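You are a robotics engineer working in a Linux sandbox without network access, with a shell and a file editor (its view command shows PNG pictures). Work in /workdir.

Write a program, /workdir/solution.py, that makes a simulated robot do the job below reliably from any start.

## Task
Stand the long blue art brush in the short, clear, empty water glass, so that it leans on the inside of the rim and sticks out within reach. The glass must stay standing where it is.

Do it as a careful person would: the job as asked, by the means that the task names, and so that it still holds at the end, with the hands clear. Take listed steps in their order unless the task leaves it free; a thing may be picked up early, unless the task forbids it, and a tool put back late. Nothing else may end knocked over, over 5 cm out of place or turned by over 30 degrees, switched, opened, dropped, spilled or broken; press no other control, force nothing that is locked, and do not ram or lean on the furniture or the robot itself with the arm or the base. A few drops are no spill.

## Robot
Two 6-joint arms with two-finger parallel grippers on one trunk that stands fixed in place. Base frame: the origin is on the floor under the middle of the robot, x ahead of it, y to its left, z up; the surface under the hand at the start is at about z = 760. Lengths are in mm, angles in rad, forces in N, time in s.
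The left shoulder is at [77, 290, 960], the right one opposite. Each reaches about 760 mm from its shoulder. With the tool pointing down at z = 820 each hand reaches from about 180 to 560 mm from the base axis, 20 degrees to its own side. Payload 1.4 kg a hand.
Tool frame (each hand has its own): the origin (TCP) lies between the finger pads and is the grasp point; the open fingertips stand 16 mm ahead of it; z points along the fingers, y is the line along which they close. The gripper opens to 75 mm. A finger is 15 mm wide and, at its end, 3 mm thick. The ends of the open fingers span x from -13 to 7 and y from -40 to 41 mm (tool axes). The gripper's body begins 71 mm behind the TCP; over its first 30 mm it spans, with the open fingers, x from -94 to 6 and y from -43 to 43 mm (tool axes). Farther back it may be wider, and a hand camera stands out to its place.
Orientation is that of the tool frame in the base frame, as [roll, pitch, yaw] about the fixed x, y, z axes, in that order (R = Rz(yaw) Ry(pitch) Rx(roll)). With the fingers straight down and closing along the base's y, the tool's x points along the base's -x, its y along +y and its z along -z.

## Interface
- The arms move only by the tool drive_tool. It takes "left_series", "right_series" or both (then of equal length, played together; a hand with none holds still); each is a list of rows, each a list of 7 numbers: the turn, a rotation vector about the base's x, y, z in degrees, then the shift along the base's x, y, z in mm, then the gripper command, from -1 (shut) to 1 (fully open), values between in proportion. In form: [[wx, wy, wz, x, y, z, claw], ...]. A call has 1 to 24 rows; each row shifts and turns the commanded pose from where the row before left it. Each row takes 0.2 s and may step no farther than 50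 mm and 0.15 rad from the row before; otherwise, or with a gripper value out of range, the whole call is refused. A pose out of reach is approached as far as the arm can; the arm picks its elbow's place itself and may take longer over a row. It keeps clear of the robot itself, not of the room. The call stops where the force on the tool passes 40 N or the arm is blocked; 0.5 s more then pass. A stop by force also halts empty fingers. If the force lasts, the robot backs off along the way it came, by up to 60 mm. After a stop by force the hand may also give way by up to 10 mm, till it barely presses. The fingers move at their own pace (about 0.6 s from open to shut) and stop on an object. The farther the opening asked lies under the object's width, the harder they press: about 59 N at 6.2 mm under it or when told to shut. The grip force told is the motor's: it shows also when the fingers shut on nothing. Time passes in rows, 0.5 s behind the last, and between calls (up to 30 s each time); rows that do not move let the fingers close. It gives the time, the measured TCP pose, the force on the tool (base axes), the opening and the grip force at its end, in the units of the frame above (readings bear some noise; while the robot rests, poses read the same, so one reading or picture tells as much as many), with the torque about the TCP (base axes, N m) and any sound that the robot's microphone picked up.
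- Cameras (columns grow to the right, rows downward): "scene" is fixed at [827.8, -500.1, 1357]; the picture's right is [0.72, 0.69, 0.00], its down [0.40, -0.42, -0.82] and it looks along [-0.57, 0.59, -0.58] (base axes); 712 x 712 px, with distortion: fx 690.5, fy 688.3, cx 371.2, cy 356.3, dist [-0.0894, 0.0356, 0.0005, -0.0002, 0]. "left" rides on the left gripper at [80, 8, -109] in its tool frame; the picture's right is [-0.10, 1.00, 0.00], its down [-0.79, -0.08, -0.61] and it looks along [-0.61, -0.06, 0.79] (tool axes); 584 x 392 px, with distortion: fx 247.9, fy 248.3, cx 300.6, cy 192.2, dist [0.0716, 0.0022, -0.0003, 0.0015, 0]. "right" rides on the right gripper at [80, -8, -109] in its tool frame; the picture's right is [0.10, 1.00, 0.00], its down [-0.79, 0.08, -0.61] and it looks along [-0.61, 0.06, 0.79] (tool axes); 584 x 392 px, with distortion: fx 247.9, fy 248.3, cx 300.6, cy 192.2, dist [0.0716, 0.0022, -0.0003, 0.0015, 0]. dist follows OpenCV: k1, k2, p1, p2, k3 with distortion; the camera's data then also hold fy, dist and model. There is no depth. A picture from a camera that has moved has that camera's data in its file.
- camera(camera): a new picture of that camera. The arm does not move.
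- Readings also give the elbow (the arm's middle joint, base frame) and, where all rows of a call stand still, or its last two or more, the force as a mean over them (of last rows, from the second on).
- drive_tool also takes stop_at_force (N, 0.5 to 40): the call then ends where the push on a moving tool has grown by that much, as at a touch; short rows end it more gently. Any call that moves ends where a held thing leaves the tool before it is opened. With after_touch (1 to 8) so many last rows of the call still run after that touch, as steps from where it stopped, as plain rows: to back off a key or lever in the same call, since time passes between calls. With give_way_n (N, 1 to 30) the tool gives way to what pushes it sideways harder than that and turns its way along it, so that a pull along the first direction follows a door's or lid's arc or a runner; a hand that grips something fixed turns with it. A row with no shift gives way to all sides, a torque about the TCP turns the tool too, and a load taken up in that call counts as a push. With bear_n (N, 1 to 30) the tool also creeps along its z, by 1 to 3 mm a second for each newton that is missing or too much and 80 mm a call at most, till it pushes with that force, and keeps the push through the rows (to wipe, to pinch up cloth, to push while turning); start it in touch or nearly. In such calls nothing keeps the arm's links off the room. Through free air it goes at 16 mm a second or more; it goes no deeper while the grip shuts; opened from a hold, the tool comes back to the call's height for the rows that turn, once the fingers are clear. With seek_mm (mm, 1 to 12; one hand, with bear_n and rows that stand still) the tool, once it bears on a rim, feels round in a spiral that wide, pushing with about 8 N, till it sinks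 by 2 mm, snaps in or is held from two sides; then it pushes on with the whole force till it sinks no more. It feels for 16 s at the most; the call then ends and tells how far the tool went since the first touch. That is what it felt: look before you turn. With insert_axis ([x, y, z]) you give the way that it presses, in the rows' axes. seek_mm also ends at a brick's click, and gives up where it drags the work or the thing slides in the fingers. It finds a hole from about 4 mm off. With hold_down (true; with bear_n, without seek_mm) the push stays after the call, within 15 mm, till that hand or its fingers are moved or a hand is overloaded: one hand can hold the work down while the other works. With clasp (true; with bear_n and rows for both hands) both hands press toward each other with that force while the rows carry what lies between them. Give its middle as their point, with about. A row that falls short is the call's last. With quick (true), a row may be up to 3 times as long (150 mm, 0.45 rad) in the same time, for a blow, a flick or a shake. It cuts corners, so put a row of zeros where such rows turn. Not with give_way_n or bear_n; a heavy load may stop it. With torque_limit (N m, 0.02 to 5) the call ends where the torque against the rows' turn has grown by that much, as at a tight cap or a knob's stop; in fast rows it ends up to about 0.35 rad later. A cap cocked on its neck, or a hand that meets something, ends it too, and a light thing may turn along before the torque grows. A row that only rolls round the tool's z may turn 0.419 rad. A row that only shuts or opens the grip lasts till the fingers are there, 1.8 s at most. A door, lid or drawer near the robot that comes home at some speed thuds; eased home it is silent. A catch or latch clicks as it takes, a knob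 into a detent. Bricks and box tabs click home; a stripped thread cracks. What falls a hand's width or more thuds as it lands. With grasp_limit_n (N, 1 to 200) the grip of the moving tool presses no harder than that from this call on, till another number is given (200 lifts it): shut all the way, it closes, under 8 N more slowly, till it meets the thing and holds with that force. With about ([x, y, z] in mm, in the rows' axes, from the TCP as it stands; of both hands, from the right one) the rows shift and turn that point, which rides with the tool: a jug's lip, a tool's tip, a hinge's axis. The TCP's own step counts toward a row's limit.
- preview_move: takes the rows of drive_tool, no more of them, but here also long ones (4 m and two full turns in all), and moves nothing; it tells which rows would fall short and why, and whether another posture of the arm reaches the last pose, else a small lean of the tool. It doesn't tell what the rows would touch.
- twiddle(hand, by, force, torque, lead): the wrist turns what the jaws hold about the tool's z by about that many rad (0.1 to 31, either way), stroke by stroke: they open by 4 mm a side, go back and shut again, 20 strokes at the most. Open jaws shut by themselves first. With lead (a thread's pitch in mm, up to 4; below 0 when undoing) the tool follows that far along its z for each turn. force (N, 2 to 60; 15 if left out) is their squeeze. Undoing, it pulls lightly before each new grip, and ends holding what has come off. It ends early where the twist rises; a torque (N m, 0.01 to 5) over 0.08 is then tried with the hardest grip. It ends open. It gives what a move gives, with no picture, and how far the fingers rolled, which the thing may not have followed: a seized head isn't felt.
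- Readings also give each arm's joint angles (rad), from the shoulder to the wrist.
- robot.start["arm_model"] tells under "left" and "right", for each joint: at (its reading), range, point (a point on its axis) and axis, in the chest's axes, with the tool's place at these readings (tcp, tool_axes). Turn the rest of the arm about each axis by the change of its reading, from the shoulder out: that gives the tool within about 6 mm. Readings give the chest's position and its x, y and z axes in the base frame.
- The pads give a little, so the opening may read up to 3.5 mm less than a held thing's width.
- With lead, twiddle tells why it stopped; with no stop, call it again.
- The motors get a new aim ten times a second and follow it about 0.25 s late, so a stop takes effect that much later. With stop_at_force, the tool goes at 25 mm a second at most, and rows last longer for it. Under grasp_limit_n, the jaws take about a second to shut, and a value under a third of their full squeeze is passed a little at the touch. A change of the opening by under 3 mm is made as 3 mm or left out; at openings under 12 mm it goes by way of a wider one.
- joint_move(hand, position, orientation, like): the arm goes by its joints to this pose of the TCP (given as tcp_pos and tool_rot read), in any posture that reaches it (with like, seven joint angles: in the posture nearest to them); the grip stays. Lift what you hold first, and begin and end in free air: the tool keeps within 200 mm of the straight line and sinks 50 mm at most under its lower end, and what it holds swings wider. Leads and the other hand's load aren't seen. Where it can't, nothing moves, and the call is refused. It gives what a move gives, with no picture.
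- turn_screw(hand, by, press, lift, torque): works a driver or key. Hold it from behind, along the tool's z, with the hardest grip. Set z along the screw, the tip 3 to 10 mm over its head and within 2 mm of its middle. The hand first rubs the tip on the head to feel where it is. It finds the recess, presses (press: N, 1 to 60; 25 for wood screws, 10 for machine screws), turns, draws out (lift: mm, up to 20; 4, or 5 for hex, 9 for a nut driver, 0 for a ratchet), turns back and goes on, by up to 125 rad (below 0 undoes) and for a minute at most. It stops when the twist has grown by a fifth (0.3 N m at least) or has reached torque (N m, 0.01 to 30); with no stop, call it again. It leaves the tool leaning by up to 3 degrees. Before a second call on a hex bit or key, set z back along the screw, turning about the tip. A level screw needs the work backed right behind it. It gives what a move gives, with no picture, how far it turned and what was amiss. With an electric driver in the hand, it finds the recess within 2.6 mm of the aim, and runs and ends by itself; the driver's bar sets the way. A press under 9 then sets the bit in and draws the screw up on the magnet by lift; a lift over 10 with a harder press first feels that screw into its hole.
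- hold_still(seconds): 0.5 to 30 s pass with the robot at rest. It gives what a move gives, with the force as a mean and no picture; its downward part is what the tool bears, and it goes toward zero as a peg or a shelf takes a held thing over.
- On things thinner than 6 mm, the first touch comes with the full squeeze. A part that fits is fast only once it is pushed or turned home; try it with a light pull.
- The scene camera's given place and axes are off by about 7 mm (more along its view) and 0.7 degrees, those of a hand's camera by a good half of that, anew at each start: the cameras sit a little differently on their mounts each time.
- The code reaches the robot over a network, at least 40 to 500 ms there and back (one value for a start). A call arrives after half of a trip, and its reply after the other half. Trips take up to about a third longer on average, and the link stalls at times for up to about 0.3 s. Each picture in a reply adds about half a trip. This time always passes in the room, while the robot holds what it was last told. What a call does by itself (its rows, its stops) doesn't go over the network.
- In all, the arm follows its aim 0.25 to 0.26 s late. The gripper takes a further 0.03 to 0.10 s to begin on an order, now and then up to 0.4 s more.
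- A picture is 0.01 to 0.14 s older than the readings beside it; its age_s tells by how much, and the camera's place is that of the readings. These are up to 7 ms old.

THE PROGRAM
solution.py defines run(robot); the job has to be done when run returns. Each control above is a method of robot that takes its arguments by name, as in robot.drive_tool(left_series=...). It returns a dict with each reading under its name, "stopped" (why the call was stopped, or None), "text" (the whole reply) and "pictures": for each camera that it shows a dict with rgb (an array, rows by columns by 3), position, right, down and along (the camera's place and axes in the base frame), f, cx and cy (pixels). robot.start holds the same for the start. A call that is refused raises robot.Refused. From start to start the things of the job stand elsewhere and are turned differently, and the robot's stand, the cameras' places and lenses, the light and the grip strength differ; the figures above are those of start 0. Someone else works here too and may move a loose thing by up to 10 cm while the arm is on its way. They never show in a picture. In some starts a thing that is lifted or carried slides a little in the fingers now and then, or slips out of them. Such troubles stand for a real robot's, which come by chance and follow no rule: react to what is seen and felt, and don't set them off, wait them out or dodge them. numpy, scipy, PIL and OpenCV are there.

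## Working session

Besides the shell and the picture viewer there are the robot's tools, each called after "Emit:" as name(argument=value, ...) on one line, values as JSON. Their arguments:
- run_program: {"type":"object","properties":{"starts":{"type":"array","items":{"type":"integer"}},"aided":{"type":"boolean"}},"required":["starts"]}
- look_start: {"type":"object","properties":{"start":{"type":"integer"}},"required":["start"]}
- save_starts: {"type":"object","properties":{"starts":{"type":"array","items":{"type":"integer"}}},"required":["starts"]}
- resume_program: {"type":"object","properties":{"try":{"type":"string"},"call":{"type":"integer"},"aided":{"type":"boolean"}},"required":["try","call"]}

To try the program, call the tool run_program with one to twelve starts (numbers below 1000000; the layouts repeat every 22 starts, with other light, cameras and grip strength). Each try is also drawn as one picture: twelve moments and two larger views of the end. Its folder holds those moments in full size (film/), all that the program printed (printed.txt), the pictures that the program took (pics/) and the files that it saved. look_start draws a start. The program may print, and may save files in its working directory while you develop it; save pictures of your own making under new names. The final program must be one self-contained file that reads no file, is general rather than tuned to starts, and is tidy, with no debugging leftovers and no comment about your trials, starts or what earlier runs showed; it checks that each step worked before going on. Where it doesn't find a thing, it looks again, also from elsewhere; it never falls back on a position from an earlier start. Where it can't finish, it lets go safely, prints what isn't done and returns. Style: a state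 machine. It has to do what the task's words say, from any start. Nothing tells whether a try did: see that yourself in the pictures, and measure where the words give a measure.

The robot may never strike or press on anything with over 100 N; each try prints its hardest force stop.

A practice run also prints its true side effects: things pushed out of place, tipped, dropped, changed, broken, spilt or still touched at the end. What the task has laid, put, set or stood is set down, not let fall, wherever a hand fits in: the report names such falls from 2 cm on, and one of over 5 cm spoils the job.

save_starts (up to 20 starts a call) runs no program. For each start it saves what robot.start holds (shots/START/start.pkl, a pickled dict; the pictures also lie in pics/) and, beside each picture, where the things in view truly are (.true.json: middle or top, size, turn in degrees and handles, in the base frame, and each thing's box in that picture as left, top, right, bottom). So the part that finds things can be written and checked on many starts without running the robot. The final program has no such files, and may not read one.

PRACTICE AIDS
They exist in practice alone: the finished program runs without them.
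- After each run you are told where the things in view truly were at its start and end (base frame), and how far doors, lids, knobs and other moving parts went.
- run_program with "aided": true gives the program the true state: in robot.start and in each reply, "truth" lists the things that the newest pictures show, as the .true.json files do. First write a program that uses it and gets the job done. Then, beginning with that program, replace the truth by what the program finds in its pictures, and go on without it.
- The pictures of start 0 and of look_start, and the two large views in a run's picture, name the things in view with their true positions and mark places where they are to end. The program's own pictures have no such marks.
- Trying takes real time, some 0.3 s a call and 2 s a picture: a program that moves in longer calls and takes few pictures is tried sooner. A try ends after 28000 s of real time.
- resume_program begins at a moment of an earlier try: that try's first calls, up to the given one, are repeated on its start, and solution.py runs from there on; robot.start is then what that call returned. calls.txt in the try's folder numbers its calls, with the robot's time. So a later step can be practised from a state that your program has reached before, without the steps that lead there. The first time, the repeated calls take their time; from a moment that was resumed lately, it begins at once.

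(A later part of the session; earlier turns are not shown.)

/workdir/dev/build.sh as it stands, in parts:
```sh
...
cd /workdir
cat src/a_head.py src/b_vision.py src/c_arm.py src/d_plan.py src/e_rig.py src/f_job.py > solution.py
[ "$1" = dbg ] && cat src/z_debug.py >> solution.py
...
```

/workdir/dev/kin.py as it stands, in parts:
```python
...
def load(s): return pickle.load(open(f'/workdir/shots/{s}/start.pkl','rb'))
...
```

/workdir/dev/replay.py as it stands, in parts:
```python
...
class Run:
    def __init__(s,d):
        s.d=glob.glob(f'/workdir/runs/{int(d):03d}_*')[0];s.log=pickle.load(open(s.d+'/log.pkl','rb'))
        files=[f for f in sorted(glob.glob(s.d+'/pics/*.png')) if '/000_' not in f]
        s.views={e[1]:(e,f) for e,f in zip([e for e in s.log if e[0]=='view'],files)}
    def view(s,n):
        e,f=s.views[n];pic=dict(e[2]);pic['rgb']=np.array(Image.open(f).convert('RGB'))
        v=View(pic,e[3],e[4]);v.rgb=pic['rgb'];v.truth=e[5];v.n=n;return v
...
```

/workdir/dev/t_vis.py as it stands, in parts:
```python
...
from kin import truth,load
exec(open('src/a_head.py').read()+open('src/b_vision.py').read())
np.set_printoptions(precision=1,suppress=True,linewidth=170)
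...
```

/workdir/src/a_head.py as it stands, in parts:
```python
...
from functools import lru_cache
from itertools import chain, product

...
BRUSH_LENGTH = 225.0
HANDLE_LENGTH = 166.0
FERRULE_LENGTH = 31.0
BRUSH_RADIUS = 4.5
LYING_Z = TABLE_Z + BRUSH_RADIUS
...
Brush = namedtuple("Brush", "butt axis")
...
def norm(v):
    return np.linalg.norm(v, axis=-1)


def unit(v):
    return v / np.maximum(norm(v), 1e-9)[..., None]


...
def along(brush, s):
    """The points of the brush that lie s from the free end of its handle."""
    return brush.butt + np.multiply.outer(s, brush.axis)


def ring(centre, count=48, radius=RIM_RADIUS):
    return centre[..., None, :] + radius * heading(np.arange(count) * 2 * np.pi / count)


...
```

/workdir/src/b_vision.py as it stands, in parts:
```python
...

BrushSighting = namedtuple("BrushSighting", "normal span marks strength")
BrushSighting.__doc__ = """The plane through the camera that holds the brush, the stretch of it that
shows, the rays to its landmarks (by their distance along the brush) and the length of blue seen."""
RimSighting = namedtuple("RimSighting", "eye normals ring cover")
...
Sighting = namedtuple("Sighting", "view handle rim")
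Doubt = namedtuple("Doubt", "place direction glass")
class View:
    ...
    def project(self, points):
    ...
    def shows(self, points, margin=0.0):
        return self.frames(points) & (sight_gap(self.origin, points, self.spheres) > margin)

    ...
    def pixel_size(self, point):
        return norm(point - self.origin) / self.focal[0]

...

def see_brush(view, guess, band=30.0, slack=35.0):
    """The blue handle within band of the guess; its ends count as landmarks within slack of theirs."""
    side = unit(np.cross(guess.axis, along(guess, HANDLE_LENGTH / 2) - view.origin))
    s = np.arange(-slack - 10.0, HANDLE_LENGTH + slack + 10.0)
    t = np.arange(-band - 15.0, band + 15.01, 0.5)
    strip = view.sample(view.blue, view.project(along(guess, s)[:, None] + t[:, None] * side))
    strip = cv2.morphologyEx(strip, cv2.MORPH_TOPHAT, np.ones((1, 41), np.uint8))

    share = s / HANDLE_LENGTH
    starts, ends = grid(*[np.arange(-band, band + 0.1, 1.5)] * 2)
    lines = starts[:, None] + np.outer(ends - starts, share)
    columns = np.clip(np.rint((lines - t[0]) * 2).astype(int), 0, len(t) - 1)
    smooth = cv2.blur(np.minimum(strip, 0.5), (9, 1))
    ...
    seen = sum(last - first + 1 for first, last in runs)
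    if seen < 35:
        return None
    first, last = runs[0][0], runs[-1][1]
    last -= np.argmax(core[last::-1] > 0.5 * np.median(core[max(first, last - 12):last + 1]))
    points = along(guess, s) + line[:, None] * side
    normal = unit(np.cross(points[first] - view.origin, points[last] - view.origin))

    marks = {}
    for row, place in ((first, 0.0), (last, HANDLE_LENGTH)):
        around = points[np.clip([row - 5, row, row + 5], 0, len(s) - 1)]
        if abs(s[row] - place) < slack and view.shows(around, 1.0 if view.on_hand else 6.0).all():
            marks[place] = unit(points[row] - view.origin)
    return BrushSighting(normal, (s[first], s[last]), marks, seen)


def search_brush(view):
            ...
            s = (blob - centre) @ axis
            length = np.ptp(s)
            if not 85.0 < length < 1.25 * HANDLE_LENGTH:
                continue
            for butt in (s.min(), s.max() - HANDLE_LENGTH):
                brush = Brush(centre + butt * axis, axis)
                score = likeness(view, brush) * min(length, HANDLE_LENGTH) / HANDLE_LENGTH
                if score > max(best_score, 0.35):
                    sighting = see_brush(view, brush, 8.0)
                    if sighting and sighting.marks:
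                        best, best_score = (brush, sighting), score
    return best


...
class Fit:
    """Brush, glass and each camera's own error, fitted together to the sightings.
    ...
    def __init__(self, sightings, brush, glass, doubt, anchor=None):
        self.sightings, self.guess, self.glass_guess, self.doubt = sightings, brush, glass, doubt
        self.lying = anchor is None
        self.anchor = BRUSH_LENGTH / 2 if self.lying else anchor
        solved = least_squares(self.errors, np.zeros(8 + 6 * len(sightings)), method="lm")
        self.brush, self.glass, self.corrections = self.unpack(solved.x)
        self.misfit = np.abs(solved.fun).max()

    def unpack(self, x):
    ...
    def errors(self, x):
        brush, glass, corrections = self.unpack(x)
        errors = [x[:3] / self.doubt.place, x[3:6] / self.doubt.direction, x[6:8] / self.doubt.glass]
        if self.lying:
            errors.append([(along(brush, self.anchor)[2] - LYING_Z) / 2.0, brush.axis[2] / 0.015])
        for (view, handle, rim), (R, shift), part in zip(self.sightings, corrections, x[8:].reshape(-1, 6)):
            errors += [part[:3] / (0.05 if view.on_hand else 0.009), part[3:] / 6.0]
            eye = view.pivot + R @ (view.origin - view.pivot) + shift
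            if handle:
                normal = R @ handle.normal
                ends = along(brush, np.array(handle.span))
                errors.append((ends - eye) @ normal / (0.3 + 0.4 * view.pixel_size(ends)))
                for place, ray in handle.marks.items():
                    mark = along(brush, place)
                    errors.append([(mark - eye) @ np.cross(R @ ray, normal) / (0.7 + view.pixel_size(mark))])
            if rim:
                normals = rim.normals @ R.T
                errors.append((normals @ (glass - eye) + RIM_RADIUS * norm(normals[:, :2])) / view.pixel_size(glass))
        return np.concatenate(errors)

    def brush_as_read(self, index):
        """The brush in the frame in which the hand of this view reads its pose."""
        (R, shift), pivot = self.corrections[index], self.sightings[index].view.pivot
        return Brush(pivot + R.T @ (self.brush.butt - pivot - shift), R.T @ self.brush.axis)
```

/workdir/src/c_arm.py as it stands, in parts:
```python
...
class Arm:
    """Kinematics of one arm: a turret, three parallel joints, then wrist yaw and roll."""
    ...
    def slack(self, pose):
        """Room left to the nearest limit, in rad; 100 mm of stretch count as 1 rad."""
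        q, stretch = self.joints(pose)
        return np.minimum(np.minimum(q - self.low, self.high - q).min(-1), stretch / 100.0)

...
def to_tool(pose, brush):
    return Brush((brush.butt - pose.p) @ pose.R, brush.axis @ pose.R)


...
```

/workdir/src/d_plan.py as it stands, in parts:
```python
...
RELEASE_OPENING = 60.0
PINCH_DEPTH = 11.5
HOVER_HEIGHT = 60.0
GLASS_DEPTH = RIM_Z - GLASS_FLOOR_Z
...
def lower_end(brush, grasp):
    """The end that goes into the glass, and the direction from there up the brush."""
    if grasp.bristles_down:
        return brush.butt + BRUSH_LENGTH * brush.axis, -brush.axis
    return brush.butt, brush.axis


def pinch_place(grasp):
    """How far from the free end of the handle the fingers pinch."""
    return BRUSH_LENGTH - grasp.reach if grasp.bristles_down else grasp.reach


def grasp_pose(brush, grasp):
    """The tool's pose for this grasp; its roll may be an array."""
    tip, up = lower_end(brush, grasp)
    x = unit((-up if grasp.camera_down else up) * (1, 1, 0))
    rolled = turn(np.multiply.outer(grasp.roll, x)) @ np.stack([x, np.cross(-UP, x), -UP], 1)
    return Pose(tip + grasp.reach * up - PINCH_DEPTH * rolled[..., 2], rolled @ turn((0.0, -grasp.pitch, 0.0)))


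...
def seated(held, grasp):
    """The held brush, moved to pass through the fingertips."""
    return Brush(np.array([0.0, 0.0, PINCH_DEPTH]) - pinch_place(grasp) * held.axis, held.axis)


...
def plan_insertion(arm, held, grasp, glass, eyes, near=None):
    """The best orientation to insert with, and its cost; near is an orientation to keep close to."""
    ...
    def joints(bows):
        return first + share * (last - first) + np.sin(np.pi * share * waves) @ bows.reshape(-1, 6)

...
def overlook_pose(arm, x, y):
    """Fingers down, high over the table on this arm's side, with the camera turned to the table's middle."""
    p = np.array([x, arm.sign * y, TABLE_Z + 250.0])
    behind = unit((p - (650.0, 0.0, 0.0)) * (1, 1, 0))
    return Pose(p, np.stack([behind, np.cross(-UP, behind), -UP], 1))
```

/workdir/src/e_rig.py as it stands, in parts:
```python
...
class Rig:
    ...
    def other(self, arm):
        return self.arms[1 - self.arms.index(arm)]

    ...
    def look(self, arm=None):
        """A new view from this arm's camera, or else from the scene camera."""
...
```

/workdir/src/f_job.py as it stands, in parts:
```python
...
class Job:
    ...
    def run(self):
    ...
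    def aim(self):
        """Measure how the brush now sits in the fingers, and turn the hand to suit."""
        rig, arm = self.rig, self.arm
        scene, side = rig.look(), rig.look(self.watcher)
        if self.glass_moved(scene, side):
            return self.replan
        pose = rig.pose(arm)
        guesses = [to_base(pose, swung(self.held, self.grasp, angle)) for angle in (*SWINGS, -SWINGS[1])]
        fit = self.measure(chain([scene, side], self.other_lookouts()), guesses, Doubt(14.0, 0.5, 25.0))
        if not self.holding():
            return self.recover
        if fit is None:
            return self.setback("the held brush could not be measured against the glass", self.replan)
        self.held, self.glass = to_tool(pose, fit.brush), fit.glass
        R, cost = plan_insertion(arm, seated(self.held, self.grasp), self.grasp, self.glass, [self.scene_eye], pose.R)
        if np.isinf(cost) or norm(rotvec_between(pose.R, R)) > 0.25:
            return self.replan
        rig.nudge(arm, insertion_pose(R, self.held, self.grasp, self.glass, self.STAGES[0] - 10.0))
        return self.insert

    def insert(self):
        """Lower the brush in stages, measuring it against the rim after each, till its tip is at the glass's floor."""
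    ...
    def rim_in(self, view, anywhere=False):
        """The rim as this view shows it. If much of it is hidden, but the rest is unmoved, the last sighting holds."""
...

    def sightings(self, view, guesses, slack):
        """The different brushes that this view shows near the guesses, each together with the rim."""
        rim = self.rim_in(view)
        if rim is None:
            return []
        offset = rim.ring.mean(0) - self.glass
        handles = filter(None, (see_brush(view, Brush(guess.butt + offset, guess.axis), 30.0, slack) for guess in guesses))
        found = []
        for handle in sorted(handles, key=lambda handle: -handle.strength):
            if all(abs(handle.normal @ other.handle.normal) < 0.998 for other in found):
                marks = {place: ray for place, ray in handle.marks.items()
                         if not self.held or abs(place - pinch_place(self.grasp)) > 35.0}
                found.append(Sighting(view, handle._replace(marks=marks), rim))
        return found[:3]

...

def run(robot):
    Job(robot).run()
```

```bash
cd /workdir && ls runs runs/005_start14 && cut -c1-260 runs/005_start14/printed.txt | head -220
```

```text
runs:
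003_start15
004_start14
005_start14
005_start15

runs/005_start14:
calls.txt
film
film.png
log.pkl
pics
printed.txt
solution.py
survey
     seen [('#1', 'scene', ([2, 166], [0.0, 166.0], 165), 0.98)]
     FIT mis 1.3 mid [498.  164.6 764.6] d [-3.5 11.4  0.1] dang 0.1 glass [369.5  -8.2] corr [(array([ 0.3,  0.2, -0. ]), array([ 0.2, -0.4,  7.8]))]
       TRUE [501.0, 159.0, 765.0] 79.0 0 [225.0, 9.0, 10.0] [760.0, 770.0] [373.0, -13.0] rel err [ 0.5  0.8 -0.4]
plan
     PLAN left Grasp(bristles_down=False, reach=162.0, camera_down=False, pitch=20, roll=0)
post_lookout
   #2 right rows 10 t 5.4 p [ 304.3 -271.3 1103.6] lag [-1.   1.4 -0.3] F [3.2, 2.0, 4.7] w 0.0  
approach
   #5 left rows 17 t 11.1 p [507.6 216.6 840.4] lag [-0.2  3.4  4.3] F [-8.7, 0.3, 0.3] w 34.4  
     seen [('#6', 'hand', ([-4, 145], [0.0, 166.0], 151), None), ('#7', 'scene', ([-8, 156], [0.0, 166.0], 166), None)]
     FIT mis 1.2 mid [500.9 143.  764.4] d [  2.8 -21.6  -0.1] dang 0.2 glass [369.5  -8.2] corr [(array([-1.5,  1.4,  1.3]), array([0.3, 7. , 0.4])), (array([-0.3,  0. ,  0. ]), array([-0.6, -5.1,  0. ]))]
       TRUE [501.0, 159.0, 765.0] 79.0 0 [225.0, 9.0, 10.0] [760.0, 770.0] [373.0, -13.0] rel err [  3.3 -20.8  -0.6]
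descend
   #8 left rows 5 t 13.8 p [514.7 191.2 801.2] lag [-0.8  3.5  4.7] F [-6.4, 1.7, 0.1] w 34.4  
     seen [('#9', 'hand', ([-60, 45], [], 107), None)]
     FIT mis 0.4 mid [502.9 143.2 764.3] d [-1.6  0.3  2.9] dang 2.0 glass [369.5  -8.2] corr [(array([-0.2, -0.8,  0.2]), array([ 1. , -0.2, -0.1]))]
       TRUE [479.0, 63.0, 765.0] 79.0 0 [225.0, 9.0, 10.0] [760.0, 770.0] [373.0, -13.0] rel err [27.4 75.4 -0.7]
   #10 left rows 2 t 15.1 p [512.4 190.9 790.9] lag [2.1 2.1 3.6] F [2.7, 0.4, 0.7] w 34.4  
   #11 left rows 5 t 16.7 p [511.6 191.3 779.4] lag [ 4.2  1.  10. ] F [1.8, 0.4, 4.6] w 34.2  
   #12 left rows 3 t 18.0 p [511.7 191.  779.2] lag [ 4.3  0.7 14.8] F [4.0, 0.2, 5.5] w 34.2  
     seen [('#13', 'hand', ([-60, 54], [], 116), None)]
     FIT mis 0.0 mid [498.5 144.1 764.5] d [-0.1  0.  -0. ] dang 0.0 glass [369.5  -8.2] corr [(array([-0. , -0.1,  0. ]), array([ 0.1, -0. , -0. ]))]
       TRUE [479.0, 63.0, 765.0] 79.0 0 [225.0, 9.0, 10.0] [760.0, 770.0] [373.0, -13.0] rel err [23.  76.3 -0.5]
pinch
   #14 left rows 6 t 20.4 p [521.  189.  778.6] lag [13.6 -1.3 14.2] F [4.8, -0.9, 4.2] w 0.0  
recover
   #15 left rows 3 t 21.9 p [529.1 187.9 780.9] lag [21.7 -2.4 16.5] F [2.7, -0.1, -0.5] w 33.8  ["left hand out of reach, approached as far as the arm can: row 1 (row 1: the arm can't take that pose from this posture; short by 0.0 mm and 0.052 rad)"]
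  the brush is not in the fingers
step_back
   #16 left rows 5 t 23.6 p [526.1 188.2 833.4] lag [-3.   0.3 -7.5] F [-2.8, 0.3, -3.1] w 34.0  
survey
     seen [('#17', 'scene', ([3, 166], [0.0, 166.0], 165), 0.97)]
     FIT mis 1.2 mid [475.3  69.6 764.5] d [-3.7 10.8 -0. ] dang 0.1 glass [369.7  -7.9] corr [(array([ 0.4,  0.2, -0. ]), array([ 0.1, -0.3,  7.1]))]
       TRUE [479.0, 63.0, 765.0] 79.0 0 [225.0, 9.0, 10.0] [760.0, 770.0] [373.0, -13.0] rel err [-0.4  1.4 -0.5]
plan
     PLAN left Grasp(bristles_down=False, reach=152.0, camera_down=True, pitch=-15, roll=0)
post_lookout
   #18 right rows 10 t 28.2 p [ 210.2  -76.  1026.3] lag [ 2.6 -1.2  2.7] F [1.1, -0.5, 0.3] w 0.0  
approach
   #21 left rows 24 t 35.2 p [488.8 111.8 895.7] lag [ 6.   3.5 59.8] F [5.7, -0.7, 1.8] w 34.0  
   #22 left rows 6 t 37.0 p [482.6 107.5 840.7] lag [-0.2 -0.8  4.8] F [-2.9, 0.1, 1.5] w 34.0  
     seen [('#23', 'hand', ([50, 157], [166.0], 108), None), ('#24', 'scene', ([-7, 156], [0.0, 166.0], 165), None)]
     FIT mis 0.6 mid [479.5  63.  764.3] d [ 4.2 -6.6 -0.2] dang 0.2 glass [369.7  -7.9] corr [(array([0.7, 0.4, 1.3]), array([-0.4,  0.9,  0.2])), (array([ 0.1, -0. , -0.1]), array([ 0.1, -0.3,  1.9]))]
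       TRUE [479.0, 63.0, 765.0] 79.0 0 [225.0, 9.0, 10.0] [760.0, 770.0] [373.0, -13.0] rel err [ 3.7 -5.2 -0.7]
descend
   #25 left rows 5 t 39.7 p [489.6  99.2 805.2] lag [ 2.3 -0.   7.5] F [-1.3, -0.1, 1.9] w 34.0  
     seen [('#26', 'hand', ([63, 165], [166.0], 103), None)]
     FIT mis 0.1 mid [478.1  59.6 764.6] d [-0.6 -0.2 -0.9] dang 0.8 glass [369.7  -7.9] corr [(array([ 0.1, -0.3,  0.2]), array([0.4, 0.1, 0.1]))]
       TRUE [479.0, 63.0, 765.0] 79.0 0 [225.0, 9.0, 10.0] [760.0, 770.0] [373.0, -13.0] rel err [ 2.3 -8.5 -0.4]
   #27 left rows 3 t 41.2 p [484.5  98.6 790.1] lag [1.8 0.7 5.5] F [1.9, 0.3, 1.0] w 34.0  
   #28 left rows 5 t 42.9 p [486.3  97.2 780.3] lag [ 3.2  0.1 12.6] F [1.8, 0.4, 4.9] w 33.8  
   #29 left rows 3 t 44.2 p [486.3  97.2 779.9] lag [ 3.2  0.1 17.2] F [2.1, -0.1, 6.1] w 33.8  
     seen [('#30', 'hand', ([67, 167], [166.0], 101), None)]
     FIT mis 0.1 mid [476.2  59.6 764.5] d [-0.2  0.3 -0.2] dang 0.2 glass [369.7  -7.9] corr [(array([-0.2, -0.1,  0.1]), array([ 0.2, -0.3, -0.1]))]
       TRUE [479.0, 63.0, 765.0] 79.0 0 [225.0, 9.0, 10.0] [760.0, 770.0] [373.0, -13.0] rel err [ 0.5 -8.5 -0.5]
pinch
   #31 left rows 6 t 46.4 p [492.5  95.6 779.7] lag [ 9.4 -1.5 17. ] F [0.0, 0.7, 5.2] w 7.2  
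   #32 left rows 8 t 48.7 p [483.8  99.5 830.8] lag [-2.5  2.3 -9.1] F [4.1, -0.7, -1.7] w 7.2  
carry
   #34 left rows 24 t 55.2 p [ 462.    33.1 1091.6] lag [58.4 24.7 12.9] F [2.7, -0.3, -0.4] w 7.2  
   #35 left rows 12 t 58.3 p [ 404.2   11.4 1083. ] lag [0.6 3.  4.3] F [0.5, 0.5, 2.4] w 7.2  
aim
     seen [('#36', 'scene', ([-50, 162], [], 213), 0.92), ('#37', 'hand', ([-25, 155], [0.0], 181), 0.83)]
     FIT mis 1.3 mid [ 392.9    0.2 1034.3] d [ -5.2   4.3 -11.1] dang 5.3 glass [366.4 -14. ] corr [(array([0.1, 0.3, 0.1]), array([-1.5, -3.4,  7.8])), (array([-3.5,  1.3,  0.5]), array([ 2.2,  3.5, -5.3]))]
       depth/astray/tip/rim [-55.7  19.5  12.2   9.2] pinch in tool [ 6.9  0.1 15.4] axis [-97.5   7.4 -21. ] lean 15.2 az -10
       TRUE [398.0, 5.0, 1032.0] -11.0 92 [225.0, 9.0, 10.0] [922.0, 1142.0] [373.0, -13.0] rel err [ 1.5 -3.8  2.3]
   #38 left rows 4 t 61.1 p [ 402.2    0.3 1052.1] lag [ 2.1  0.6 -3.6] F [4.9, -0.2, 1.0] w 7.2  
insert
   #39 left rows 2 t 62.2 p [ 402.9    0.5 1052.2] lag [ 1.5  0.4 -0.9] F [3.1, -0.4, 0.4] w 7.2  
   #40 left rows 2 t 63.3 p [ 403.2    0.5 1051.2] lag [1.6 0.2 0.7] F [2.3, -0.5, 1.1] w 7.2  
     seen [('#41', 'hand', ([-4, 154], [0.0], 159), 0.81), ('#42', 'scene', ([-2, 158], [0.0], 162), 0.89)]
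     FIT mis 1.4 mid [ 393.1  -12.7 1000.8] d [-0.3  0.8 -2.1] dang 0.1 glass [366.5 -14.2] corr [(array([-3.5,  1.1,  0.6]), array([ 1.7,  3.4, -6.2])), (array([0.1, 0.3, 0.2]), array([-2. , -3.4,  8.2]))]
       depth/astray/tip/rim [-21.4   0.5  31.2  28.2] pinch in tool [ 9.1  0.2 15. ] axis [-97.5   7.5 -21.1] lean 13.5 az 3
       TRUE [399.0, -9.0, 999.0] 2.0 94 [225.0, 9.0, 10.0] [888.0, 1110.0] [373.0, -13.0] rel err [ 0.6 -2.5  1.8]
   #43 left rows 8 t 66.8 p [ 398.3    1.4 1004.7] lag [0.5 1.5 5.5] F [2.5, -0.2, 2.2] w 7.2  
   #44 left rows 2 t 67.8 p [397.4  -0.  999.9] lag [0.4 0.6 5.2] F [-0.6, 1.9, 2.3] w 7.2  
     seen [('#45', 'hand', ([3, 162], [0.0], 160), 0.81), ('#46', 'scene', ([3, 163], [0.0], 162), 0.88)]
     FIT mis 1.3 mid [388.4 -12.2 949.9] d [0.5 1.3 0.4] dang 0.2 glass [366.5 -14.5] corr [(array([-3.5,  1.1,  0.6]), array([ 1.5,  3.3, -5.9])), (array([0.1, 0.3, 0.1]), array([-1.8, -3.4,  7.8]))]
       depth/astray/tip/rim [29.9  0.6 27.5 24.6] pinch in tool [ 8.9  0.7 13.5] axis [-97.4   7.4 -21.5] lean 12.7 az 5
       TRUE [394.0, -9.0, 948.0] 4.0 94 [225.0, 9.0, 10.0] [837.0, 1060.0] [373.0, -13.0] rel err [ 1.  -1.7  1.9]
   #47 left rows 8 t 71.2 p [392.3  -0.3 949.4] lag [1.1 1.2 4.8] F [-1.2, 1.6, 1.9] w 7.2  
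     seen [('#48', 'hand', ([7, 158], [0.0], 152), 0.83), ('#49', 'scene', ([14, 159], [0.0], 147), 0.84)]
     FIT mis 1.5 mid [383.9 -11.6 900.7] d [0.5 0.9 1.3] dang 1.1 glass [366.4 -14.5] corr [(array([-3. ,  1.2, -0. ]), array([ 1.2,  2.2, -7.6])), (array([-0. ,  0.3,  0.1]), array([-1.8, -2.3,  9.3]))]
       depth/astray/tip/rim [79.1  3.1 19.9 17.8] pinch in tool [ 7.6  1.  13.1] axis [-97.8   7.1 -19.6] lean 12.6 az 0
       TRUE [390.0, -9.0, 898.0] 4.0 94 [225.0, 9.0, 10.0] [787.0, 1009.0] [373.0, -13.0] rel err [ 0.4 -1.1  2.7]
   #50 left rows 4 t 73.7 p [389.5  -4.9 930.7] lag [ 1.5 -0.6  6. ] F [1.2, 1.4, 2.8] w 7.2  
     seen [('#51', 'hand', ([8, 157], [0.0], 151), 0.8), ('#52', 'scene', ([36, 161], [], 127), 0.83)]
     FIT mis 1.3 mid [381.4 -15.7 882.3] d [0.3 0.5 0.3] dang 1.1 glass [366.4 -14.7] corr [(array([-3.5,  1.1,  0.6]), array([ 1.4,  3.1, -6.3])), (array([0.1, 0.3, 0.2]), array([-1.6, -3.8,  7.7]))]
       depth/astray/tip/rim [97.5  2.5 16.5 16.3] pinch in tool [ 7.5  1.4 11.9] axis [-97.4   7.4 -21.4] lean 12.7 az 5
       TRUE [387.0, -13.0, 879.0] 4.0 94 [225.0, 9.0, 10.0] [768.0, 990.0] [373.0, -13.0] rel err [ 1.  -1.1  3.3]
release
   #53 left rows 10 t 77.5 p [388.8  -4.2 927.1] lag [0.8 0.1 2.4] F [-1.3, 0.7, 0.1] w 60.2  
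   #54 left rows 10 t 80.2 p [387.7  74.2 941.7] lag [-1.5  0.  -6.6] F [-1.3, -1.5, -2.5] w 60.2  
   #55 left rows 7 t 82.3 p [401.3 154.  986.5] lag [-2.1 -0.5  0.2] F [-7.4, -4.2, -0.4] w 60.2  
verify
     seen [('#56', 'scene', ([-18, 215], [0.0], 234), 0.86), ('#57', 'hand', ([-50, 215], [], 266), 0.8)]
     FIT mis 1.7 mid [401.6   4.5 900.9] d [35.3 19.1 19.4] dang 27.6 glass [363.9 -15.1] corr [(array([0.1, 0.4, 0.2]), array([-2.4, -3.9,  7.6])), (array([-3.5,  1.4,  0.5]), array([ 0.5,  3. , -5.7]))]
       depth/astray/tip/rim [68.9  7.7 18.2  2.3] pinch in tool [ 15.2  15.2 150.3] axis [-88.4  28.8 -36.8] lean 27.6 az 24
       TRUE [396.0, 2.0, 868.0] 25.0 109 [225.0, 9.0, 10.0] [766.0, 971.0] [373.0, -13.0] rel err [14.7  4.6 32.9]
  the brush was not seen standing in the glass
survey
   #61 left rows 15 t 88.8 p [ 273.6  331.3 1009.2] lag [ 3.6  1.3 -0.8] F [4.4, 0.3, 2.8] w 34.4  
   #64 right rows 10 t 92.4 p [ 269.6 -328.4 1007.8] lag [-0.4  1.6 -2.2] F [-3.2, 1.2, -3.1] w 34.0  
   #67 left rows 8 t 95.5 p [ 290.2  150.9 1010.1] lag [0.2 0.9 0.1] F [-0.8, 1.5, -0.7] w 34.4  
   #70 right rows 8 t 98.6 p [ 287.5 -152.6 1010.1] lag [-2.5 -2.6  0.1] F [-4.7, -2.9, -3.8] w 34.0  
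   #73 left rows 9 t 102.0 p [ 421.1  259.8 1010.7] lag [ 1.1 -0.2  0.7] F [-6.4, 0.7, -3.3] w 34.4  
   #76 right rows 10 t 105.5 p [ 435.4 -251.7 1011.7] lag [15.4  8.3  1.7] F [-4.3, 0.2, -3.4] w 34.0  ['right hand out of reach, approached as far as the arm can: row 10 (row 10: joint 4 at its end (1 is at the shoulder); short by 7.0 mm and 0.035 rad)']
  the brush was not found on the table
give_up
Not done: the brush is not known to stand in the glass; the brush was not found on the table.
```

```bash
cd /workdir && cp -r src dev/src_v2 && python3 - <<'EOF'
import re
p='src/b_vision.py'; s=open(p).read()
s=s.replace('''BrushSighting = namedtuple("BrushSighting", "normal span marks strength")
BrushSighting.__doc__ = """The plane through the camera that holds the brush, the stretch of it that
shows, the rays to its landmarks (by their distance along the brush) and the length of blue seen."""''',
'''BrushSighting = namedtuple("BrushSighting", "normal span ends marks strength")
BrushSighting.__doc__ = """The plane through the camera that holds the brush, the stretch of the handle that
shows, the rays to the ends of that stretch, which of them are the handle's own ends, and the blue seen (pixels)."""''')
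s=s.replace('''    marks = {}
    for row, place in ((first, 0.0), (last, HANDLE_LENGTH)):
        around = points[np.clip([row - 5, row, row + 5], 0, len(s) - 1)]
        if abs(s[row] - place) < slack and view.shows(around, 1.0 if view.on_hand else 6.0).all():
            marks[place] = unit(points[row] - view.origin)
    return BrushSighting(normal, (s[first], s[last]), marks, seen)
''','''    marks = set()
    for row, place in zip((first, last), HANDLE_ENDS):
        around = points[np.clip([row - 5, row, row + 5], 0, len(s) - 1)]
        if abs(s[row] - place) < slack and view.shows(around, 1.0 if view.on_hand else 6.0).all():
            marks.add(place)
    ends = points[[first, last]]
    strength = norm(np.subtract(*view.project(ends))) * seen / (last - first + 1)
    return BrushSighting(normal, np.clip(s[[first, last]], *HANDLE_ENDS), unit(ends - view.origin), marks, strength)
''')
s=s.replace('''def see_brush(view, guess, band=30.0, slack=35.0):
    """The blue handle within band of the guess; its ends count as landmarks within slack of theirs."""
    side = unit(np.cross(guess.axis, along(guess, HANDLE_LENGTH / 2) - view.origin))
    s = np.arange(-slack - 10.0, HANDLE_LENGTH + slack + 10.0)
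''','''def see_brush(view, guess, band, slack):
    """The blue handle within band of the guess; the blue's ends count as the handle's within slack of them."""
    side = unit(np.cross(guess.axis, along(guess, HANDLE_LENGTH / 2) - view.origin))
    s = np.arange(-60.0, HANDLE_LENGTH + 60.0)
''')
s=s.replace("sighting = see_brush(view, brush, 8.0)","sighting = see_brush(view, brush, 8.0, 35.0)")
s=s.replace('''                ends = along(brush, np.array(handle.span))
                errors.append((ends - eye) @ normal / (0.3 + 0.4 * view.pixel_size(ends)))
                for place, ray in handle.marks.items():
                    mark = along(brush, place)
                    errors.append([(mark - eye) @ np.cross(R @ ray, normal) / (0.7 + view.pixel_size(mark))])
''','''                stretch = along(brush, handle.span)
                errors.append((stretch - eye) @ normal / (0.3 + 0.4 * view.pixel_size(stretch)))
                for place, ray, outward in zip(HANDLE_ENDS, handle.ends, (1.0, -1.0)):
                    end = along(brush, place)
                    unseen = outward * (end - eye) @ np.cross(R @ ray, normal) / (0.7 + view.pixel_size(end))
                    errors.append([unseen if place in handle.marks else min(unseen, 0.0)])
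''')
open(p,'w').write(s)
p='src/a_head.py'; s=open(p).read()
s=s.replace("HANDLE_LENGTH = 166.0\n","HANDLE_LENGTH = 166.0\nHANDLE_ENDS = (0.0, HANDLE_LENGTH)\n")
open(p,'w').write(s)
EOF
cut -c1-230 runs/005_start15/printed.txt | head -120; cat runs/005_start15/calls.txt | head -20
```

```text
survey
     seen [('#1', 'scene', ([4, 166], [0.0, 166.0], 163), 0.94)]
     FIT mis 1.3 mid [532.2 143.9 763.9] d [12.1 -3.3 -0.6] dang 1.1 glass [425.7 -38.1] corr [(array([ 0. , -0.5,  0. ]), array([-0.8,  0.1, -6.7]))]
       TRUE [532.0, 144.0, 765.0] -13.0 0 [225.0, 9.0, 10.0] [760.0, 770.0] [422.0, -37.0] rel err [-3.5  1.  -1.1]
plan
     PLAN left Grasp(bristles_down=True, reach=162.0, camera_down=False, pitch=20, roll=0)
post_lookout
   #2 right rows 13 t 5.3 p [ 514.3 -187.5 1023.8] lag [-3.2  1.   0.6] F [-7.8, 0.1, -4.3] w 0.0  
approach
   #5 left rows 9 t 9.4 p [485.9 155.5 841.3] lag [1.9 0.3 6.9] F [-4.7, 1.2, 1.3] w 34.0  
     seen [('#6', 'hand', ([12, 175], [166.0], 164), None), ('#7', 'scene', ([-12, 153], [166.0], 167), None)]
     FIT mis 0.8 mid [525.3 144.4 764.8] d [-6.9  0.5  1. ] dang 1.1 glass [425.7 -38.1] corr [(array([ 0.7,  1.5, -2.3]), array([-1.1,  0.5, -1.6])), (array([-0.1, -0.2,  0.1]), array([ 1.7, -0.6, -1.2]))]
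       TRUE [532.0, 144.0, 765.0] -13.0 0 [225.0, 9.0, 10.0] [760.0, 770.0] [422.0, -37.0] rel err [-10.4   1.5  -0.2]
descend
   #8 left rows 5 t 12.3 p [485.3 152.3 804. ] lag [2.3 0.1 6.5] F [-0.8, 1.1, 1.8] w 34.0  
     seen [('#9', 'hand', ([1, 167], [0.0, 166.0], 167), None)]
     FIT mis 0.4 mid [531.8 143.8 765. ] d [-1.8  0.3 -3.3] dang 1.5 glass [425.7 -38.1] corr [(array([0.2, 1. , 0. ]), array([ 1.2, -0.2, -2.5]))]
       TRUE [532.0, 144.0, 765.0] -13.0 0 [225.0, 9.0, 10.0] [760.0, 770.0] [422.0, -37.0] rel err [-3.9  0.9  0. ]
   #10 left rows 2 t 13.8 p [485.4 152.1 795.1] lag [ 2.1 -0.3  6.6] F [-2.7, 1.2, 2.0] w 34.0  
   #11 left rows 5 t 15.5 p [485.1 153.2 776.6] lag [1.6 0.4 7.1] F [-2.3, 2.0, 4.2] w 34.0  
   #12 left rows 3 t 16.8 p [485.  152.9 776.4] lag [ 1.5  0.1 11.9] F [-1.1, 1.0, 4.1] w 34.0  
     seen [('#13', 'hand', ([0, 163], [0.0, 166.0], 164), None)]
     FIT mis 0.6 mid [533.3 143.5 765. ] d [-0.9  0.2 -3.5] dang 1.1 glass [425.7 -38.1] corr [(array([ 0.1,  0.7, -0. ]), array([ 0.9, -0.2, -1.4]))]
       TRUE [532.0, 144.0, 765.0] -13.0 0 [225.0, 9.0, 10.0] [760.0, 770.0] [422.0, -37.0] rel err [-2.3  0.7  0. ]
pinch
   #14 left rows 6 t 19.2 p [486.6 151.1 776.2] lag [ 3.1 -1.7 11.7] F [-1.5, 0.1, 4.5] w 4.8  
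   #15 left rows 7 t 21.4 p [481.5 154.1 826.4] lag [ -3.5   1.2 -10. ] F [-4.8, 2.7, -2.5] w 4.8  
carry
   #17 left rows 24 t 28.6 p [ 399.4    0.9 1115.9] lag [ 5.  17.6 25.1] F [5.8, -0.6, 3.2] w 4.8  
   #18 left rows 8 t 30.9 p [ 397.4  -16.4 1093.5] lag [3.  0.3 2.7] F [6.3, 0.2, 1.3] w 4.8  
aim
     seen [('#19', 'scene', ([-3, 165], [166.0], 158), 0.95), ('#20', 'hand', ([63, 176], [166.0], 115), 0.88)]
     FIT mis 1.0 mid [ 403.8  -31.7 1047.2] d [-1.8 -2.5  2.8] dang 3.5 glass [425.1 -35.9] corr [(array([-0.1, -0.5, -0.1]), array([-1.9,  1.8, -5.7])), (array([ 2.2,  0.6, -1.7]), array([ 2.7, -1.6,  0.5]))]
       depth/astray/tip/rim [-69.8  12.2  19.5  16.5] pinch in tool [ 5.9  3.2 11.4] axis [-94.4  -6.1  32.4] lean 17.3 az -18
       TRUE [402.0, -31.0, 1048.0] -24.0 91 [225.0, 9.0, 10.0] [938.0, 1157.0] [422.0, -37.0] rel err [-1.2 -1.8 -0.8]
   #21 left rows 4 t 33.8 p [ 395.6  -14.2 1061.4] lag [ 0.2 -1.1  5.6] F [-0.2, 0.7, 1.4] w 4.8  
insert
   #22 left rows 3 t 35.2 p [ 396.2  -13.7 1047.9] lag [-1.8 -2.3  5. ] F [0.9, -0.9, 1.0] w 4.8  
     seen [('#23', 'hand', ([18, 163], [166.0], 146), 0.86), ('#24', 'scene', ([-2, 164], [0.0, 166.0], 158), 0.92)]
     FIT mis 1.0 mid [ 398.3  -29.3 1001.7] d [-0.7 -1.1  0.8] dang 0.2 glass [425.2 -35.7] corr [(array([ 2.2,  0.6, -1.7]), array([ 2.5, -1.4,  0.6])), (array([-0. , -0.5, -0.1]), array([-1.7,  1.9, -5.5]))]
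       depth/astray/tip/rim [-22.1   4.1  27.6  24.6] pinch in tool [ 7.   3.4 12.2] axis [-94.3  -6.3  32.6] lean 13.0 az -21
       TRUE [396.0, -29.0, 1002.0] -28.0 92 [225.0, 9.0, 10.0] [891.0, 1113.0] [422.0, -37.0] rel err [-0.9 -1.6 -0.3]
   #25 left rows 8 t 38.9 p [404.4 -11.6 995. ] lag [ 0.1 -1.6  4.2] F [-0.4, -0.5, 1.4] w 4.8  
     seen [('#26', 'hand', ([7, 166], [0.0, 166.0], 160), 0.88), ('#27', 'scene', ([-1, 166], [0.0, 166.0], 157), 0.91)]
     FIT mis 1.0 mid [406.8 -26.8 948.6] d [ 0.4  0.2 -0.2] dang 0.2 glass [425.  -35.8] corr [(array([ 2.1,  0.5, -1.5]), array([ 2.6, -1.6,  1.5])), (array([-0.1, -0.5, -0.1]), array([-1.9,  1.9, -6.1]))]
       depth/astray/tip/rim [31.   2.8 24.5 25.8] pinch in tool [ 6.7  3.3 12. ] axis [-94.3  -6.6  32.5] lean 13.1 az -20
       TRUE [405.0, -27.0, 949.0] -28.0 92 [225.0, 9.0, 10.0] [838.0, 1060.0] [422.0, -37.0] rel err [-1.3 -1.  -0.4]
   #28 left rows 8 t 42.8 p [408.7 -14.3 945.6] lag [ 1.8 -1.1  3.8] F [-1.9, -0.6, 1.3] w 4.8  
     seen [('#29', 'hand', ([-1, 166], [0.0, 166.0], 169), 0.86), ('#30', 'scene', ([-1, 166], [0.0, 166.0], 158), 0.91)]
     FIT mis 1.0 mid [412.1 -28.7 899.3] d [0.9 1.  0.1] dang 0.2 glass [424.8 -36. ] corr [(array([ 1.9,  0.4, -1.4]), array([ 2.5, -1.4,  2.2])), (array([-0. , -0.5, -0.1]), array([-2.1,  1.7, -6.3]))]
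       depth/astray/tip/rim [80.2  3.7 15.9 20.7] pinch in tool [ 6.3  2.9 11. ] axis [-94.4  -6.7  32.3] lean 13.3 az -19
       TRUE [410.0, -29.0, 900.0] -28.0 92 [225.0, 9.0, 10.0] [789.0, 1011.0] [422.0, -37.0] rel err [-0.7 -0.6 -0.7]
   #31 left rows 4 t 45.9 p [408.6 -16.2 928.3] lag [ 3.  -0.5  5.3] F [-0.2, 1.3, 3.0] w 4.8  
     seen [('#32', 'hand', ([-1, 167], [0.0, 166.0], 169), 0.86), ('#33', 'scene', ([-1, 167], [0.0, 166.0], 158), 0.91)]
     FIT mis 1.1 mid [413.3 -29.5 881.9] d [ 1.1  1.2 -0.1] dang 0.2 glass [424.6 -36.3] corr [(array([ 2. ,  0.3, -1.2]), array([ 2.3, -1.6,  1.8])), (array([-0. , -0.5, -0.1]), array([-2.6,  1.4, -6.8]))]
       depth/astray/tip/rim [97.3  3.8 12.5 18.4] pinch in tool [5.6 2.4 9.7] axis [-94.4  -7.1  32.2] lean 13.8 az -19
       TRUE [411.0, -29.0, 883.0] -27.0 92 [225.0, 9.0, 10.0] [772.0, 994.0] [422.0, -37.0] rel err [-0.2 -1.2 -1.1]
release
   #34 left rows 10 t 50.2 p [408.7 -16.3 924.3] lag [ 3.1 -0.6  1.3] F [1.6, 0.9, 0.4] w 59.8  
   #35 left rows 10 t 52.9 p [427.2  53.9 960. ] lag [-1.2 -2.9  4. ] F [-5.0, -1.1, 0.5] w 59.8  
   #36 left rows 7 t 55.2 p [368.5 107.8 991.4] lag [ 2.6 -1.5 -2.6] F [6.3, 1.5, -2.5] w 59.8  
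verify
     seen [('#37', 'scene', ([-50, 166], [166.0], 217), 0.94), ('#38', 'hand', ([-50, 155], [166.0], 206), 0.83)]
     FIT mis 1.2 mid [407.9 -15.8 868.1] d [-16.7  20.5 -13.4] dang 28.1 glass [425.9 -37. ] corr [(array([-0.1, -0.6, -0.1]), array([-1.4,  1.5, -5.7])), (array([ 2.1,  0.6, -1.9]), array([ 2.7, -2.7,  0.9]))]
       depth/astray/tip/rim [101.2   8.2  -1.   -0.1] pinch in tool [-52.8 -44.6 119.5] axis [-86.3 -32.5  38.6] lean 28.1 az -33
       TRUE [405.0, -15.0, 869.0] -37.0 97 [225.0, 9.0, 10.0] [767.0, 971.0] [422.0, -37.0] rel err [-1.  -0.8 -0.9]
finish
Done: the brush stands in the glass and leans on the rim.
1 0.1 s camera
2 5.3 s drive_tool
3 5.6 s camera
4 5.9 s camera
5 9.4 s drive_tool
6 9.6 s camera
7 10.0 s camera
8 12.3 s drive_tool
9 12.6 s camera
10 13.8 s drive_tool
11 15.5 s drive_tool
12 16.8 s drive_tool
13 17.1 s camera
14 19.2 s drive_tool
15 21.4 s drive_tool
16 21.6 s camera
17 28.6 s drive_tool
18 30.9 s drive_tool
19 31.1 s camera
20 31.5 s camera
```

View /workdir/runs/005_start15/film.png

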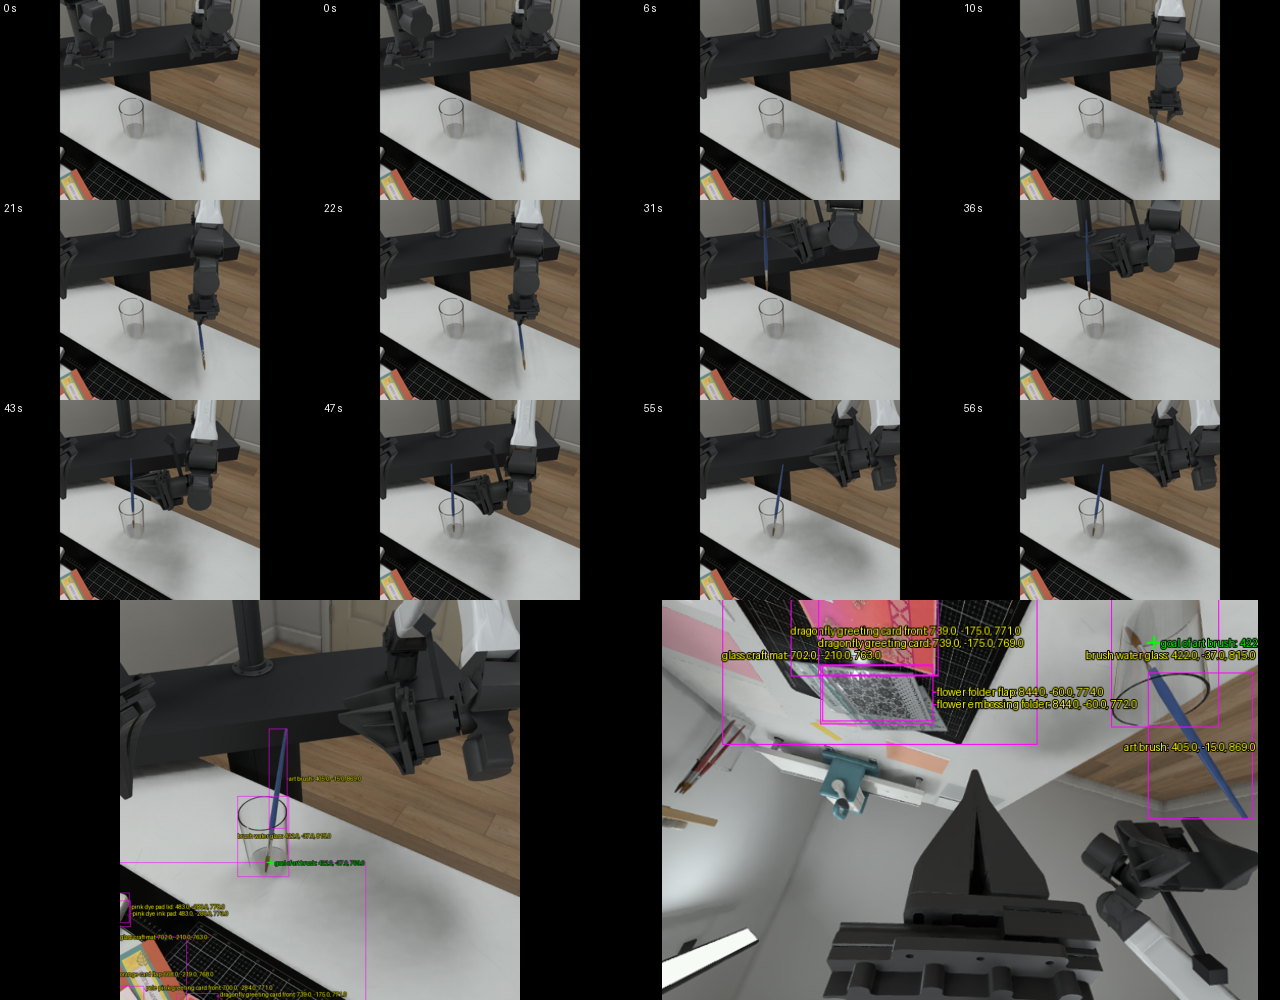

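```bash
cd /workdir && python3 - <<'EOF'
p='src/f_job.py'; s=open(p).read()
a=s.index("    def sightings(self, view, guesses, slack):"); b=s.index("def run(robot):")
s=s[:a]+'''    def sighting(self, view, rim, guess, band, slack):
        """The brush near the guess, with the rim; the handle's end doesn't count as seen where the fingers are."""
        handle = see_brush(view, guess, band, slack)
        if handle and self.held:
            handle = handle._replace(marks={end for end in handle.marks if abs(end - pinch_place(self.grasp)) > 35.0})
        return handle and Sighting(view, handle, rim)

    def sightings(self, view, guesses, slack):
        """The different brushes that this view shows near the guesses, the clearest first."""
        rim = self.rim_in(view)
        if rim is None:
            return []
        offset = rim.ring.mean(0) - self.glass
        seen = (self.sighting(view, rim, Brush(guess.butt + offset, guess.axis), 30.0, slack) for guess in guesses)
        found = []
        for each in sorted(filter(None, seen), key=lambda each: -each.handle.strength):
            if all(abs(each.handle.normal @ other.handle.normal) < 0.998 for other in found):
                found.append(each)
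        return found[:3]

    def measure(self, views, guesses, doubt):
        """Fit the upright brush and the glass to two of the views, taking no more of these than it needs.

        A first fit finds the line of the brush; along that line its ends are then looked for.
        """
        anchor, earlier = pinch_place(self.grasp), []
        for view in views:
            latest = self.sightings(view, guesses, 0.0)
            for pair in product(earlier, latest):
                line = agreeing_fit(pair, guesses[0], self.glass, doubt, anchor)
                if line is None:
                    continue
                pair = [self.sighting(each.view, each.rim, line.brush_as_read(index), 9.0, 40.0) or each
                        for index, each in enumerate(pair)]
                fit = agreeing_fit(pair, guesses[0], self.glass, doubt, anchor)
                if fit and any(each.handle.marks for each in fit.sightings):
                    return fit
            earlier += latest
        return None

    def track(self, guess):
        """Follow the brush from where it was last measured; one view will do if the other doesn't show it."""
        views = (self.rig.look(self.watcher), self.rig.look())
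        seen = [sighting for view in views for sighting in self.sightings(view, [guess], 20.0)]
        return agreeing_fit(seen, guess, self.glass, Doubt(4.0, 0.08, 2.0), pinch_place(self.grasp)) if seen else None


'''+s[b:]
s=s.replace("guesses, Doubt(14.0, 0.5, 25.0))","guesses, Doubt(18.0, 0.5, 25.0))")
s=s.replace('''        self.held, self.glass = to_tool(pose, fit.brush), fit.glass
        R, cost = plan_insertion(''','''        self.held, self.glass = to_tool(pose, fit.brush), fit.glass
        tip, up = lower_end(self.held, self.grasp)
        self.grasp = self.grasp._replace(reach=min(self.grasp.reach, (FINGERTIPS - tip) @ up))
        R, cost = plan_insertion(''')
open(p,'w').write(s)

p='src/d_plan.py'; s=open(p).read()
s=s.replace("PINCH_DEPTH = 11.5\n","FINGERTIPS = np.array([0.0, 0.0, 11.5])\n")
s=s.replace("tip + grasp.reach * up - PINCH_DEPTH * rolled[..., 2]","tip + grasp.reach * up - rolled @ FINGERTIPS")
s=s.replace("Brush(np.array([0.0, 0.0, PINCH_DEPTH]) - pinch_place","Brush(FINGERTIPS - pinch_place")
open(p,'w').write(s)

p='src/b_vision.py'; s=open(p).read()
s=s.replace("        self.misfit = np.abs(solved.fun).max()\n","        self.cost, self.misfit = solved.cost, np.abs(solved.fun).max()\n")
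s+='''

def agreeing_fit(sightings, *guesses):
    """The fit that takes as many of the blue's ends for the handle's as agree; None if the lines themselves don't."""
    marks = [(index, end) for index, each in enumerate(sightings) for end in each.handle.marks]

    def fit_with(kept):
        return Fit([each._replace(handle=each.handle._replace(marks={end for at, end in kept if at == index}))
                    for index, each in enumerate(sightings)], *guesses)

    for count in range(len(marks), -1, -1):
        fit = min(map(fit_with, combinations(marks, count)), key=lambda each: each.cost)
        if fit.misfit < 4.0:
            return fit
    return None
'''
open(p,'w').write(s)
p='src/a_head.py'; s=open(p).read()
s=s.replace("from itertools import chain, product","from itertools import chain, combinations, product")
open(p,'w').write(s)
p='dev/replay.py'; s=open(p).read()
s=s.replace("s.d=glob.glob(f'/workdir/runs/{int(d):03d}_*')[0]","d=str(d).split(':');s.d=glob.glob(f'/workdir/runs/{int(d[0]):03d}_start'+(d[1] if len(d)>1 else '*'))[0]")
open(p,'w').write(s)
EOF
grep -n PINCH_DEPTH src/*.py dev/*.py | head; cat > /tmp/t1.py <<'EOF'
import pickle,sys
sys.path.insert(0,'/workdir/dev')
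exec(''.join(open(f'/workdir/src/{n}.py').read() for n in('a_head','b_vision','c_arm','d_plan','e_rig','f_job')))
st=pickle.load(open('/workdir/shots/0/start.pkl','rb'))
for side in('left','right'):
    a=Arm(side,st)
    print(side,a.low,a.high)
    for x,y in((270,330),(290,150),(420,260),(400,260),(380,260),(380,300)):
        p=overlook_pose(a,x,y);print(x,y,np.round(a.slack(p),3),np.round(a.joints(p)[0],2))
EOF
python3 /tmp/t1.py; cat dev/t_vis.py
```

```text
left [-2.58309 -1.53589  0.03491 -1.53589  0.03491 -2.05949] [3.01942 2.05949 3.05433 1.53589 3.10669 2.05949]
270 330 0.095 [-0.   -0.1   1.8   1.44  1.57 -0.72]
290 150 0.083 [0.55 0.18 1.51 1.45 1.57 0.16]
420 260 -0.041 [ 0.19  0.52  1.04  1.58  1.57 -0.66]
400 260 0.003 [ 0.19  0.43  1.18  1.53  1.57 -0.61]
380 260 0.037 [ 0.2   0.35  1.29  1.5   1.57 -0.57]
380 300 0.048 [ 0.09  0.32  1.34  1.49  1.57 -0.74]
right [-2.58309 -1.53589  0.03491 -1.53589  0.03491 -2.05949] [3.01942 2.05949 3.05433 1.53589 3.10669 2.05949]
270 330 0.095 [-0.01 -0.1   1.8   1.44  1.57 -0.72]
290 150 0.083 [0.55 0.18 1.51 1.45 1.57 0.16]
420 260 -0.041 [ 0.19  0.52  1.04  1.58  1.57 -0.66]
400 260 0.003 [ 0.19  0.43  1.18  1.53  1.57 -0.61]
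380 260 0.037 [ 0.2   0.35  1.29  1.5   1.57 -0.57]
380 300 0.048 [ 0.09  0.32  1.34  1.49  1.57 -0.74]
import sys,time;sys.path.insert(0,'dev')
from kin import truth,load
exec(open('src/a_head.py').read()+open('src/b_vision.py').read())
np.set_printoptions(precision=1,suppress=True,linewidth=170)
NOS=np.array([[0,0,-1e4,1.]])
for s in range(40):
    st=load(s);T=truth(s);t0=time.time()
    v=View(st['pictures']['scene'],NOS)
    G=np.array(T['brush water glass']['centre']);G[2]=870
    b=T['art brush'];u=heading(np.radians(b['yaw']));B=Brush(np.array(b['centre'])-u*112.5,u)
    rim=search_rim(v);t1=time.time();f=search_brush(v);t2=time.time()
    if rim is None or f is None: print(s,'MISS',rim is None,f is None);continue
    fit=Fit([Sighting(v,f[1],rim)],f[0],rim_centre(rim).astype(float),Doubt(40,.3,40))
    print(s,'cover %.2f'%rim.cover,'raw',rim_centre(rim)-G,'dG',fit.glass-G,'dB',along(fit.brush,112.5)-along(B,112.5),'ang %.1f'%np.degrees(angle_between(fit.brush.axis,u)),'like %.2f'%likeness(v,f[0]),list(f[1].marks),'mis %.1f'%fit.misfit,'t %.1f %.1f %.1f'%(t1-t0,t2-t1,time.time()-t2))
```

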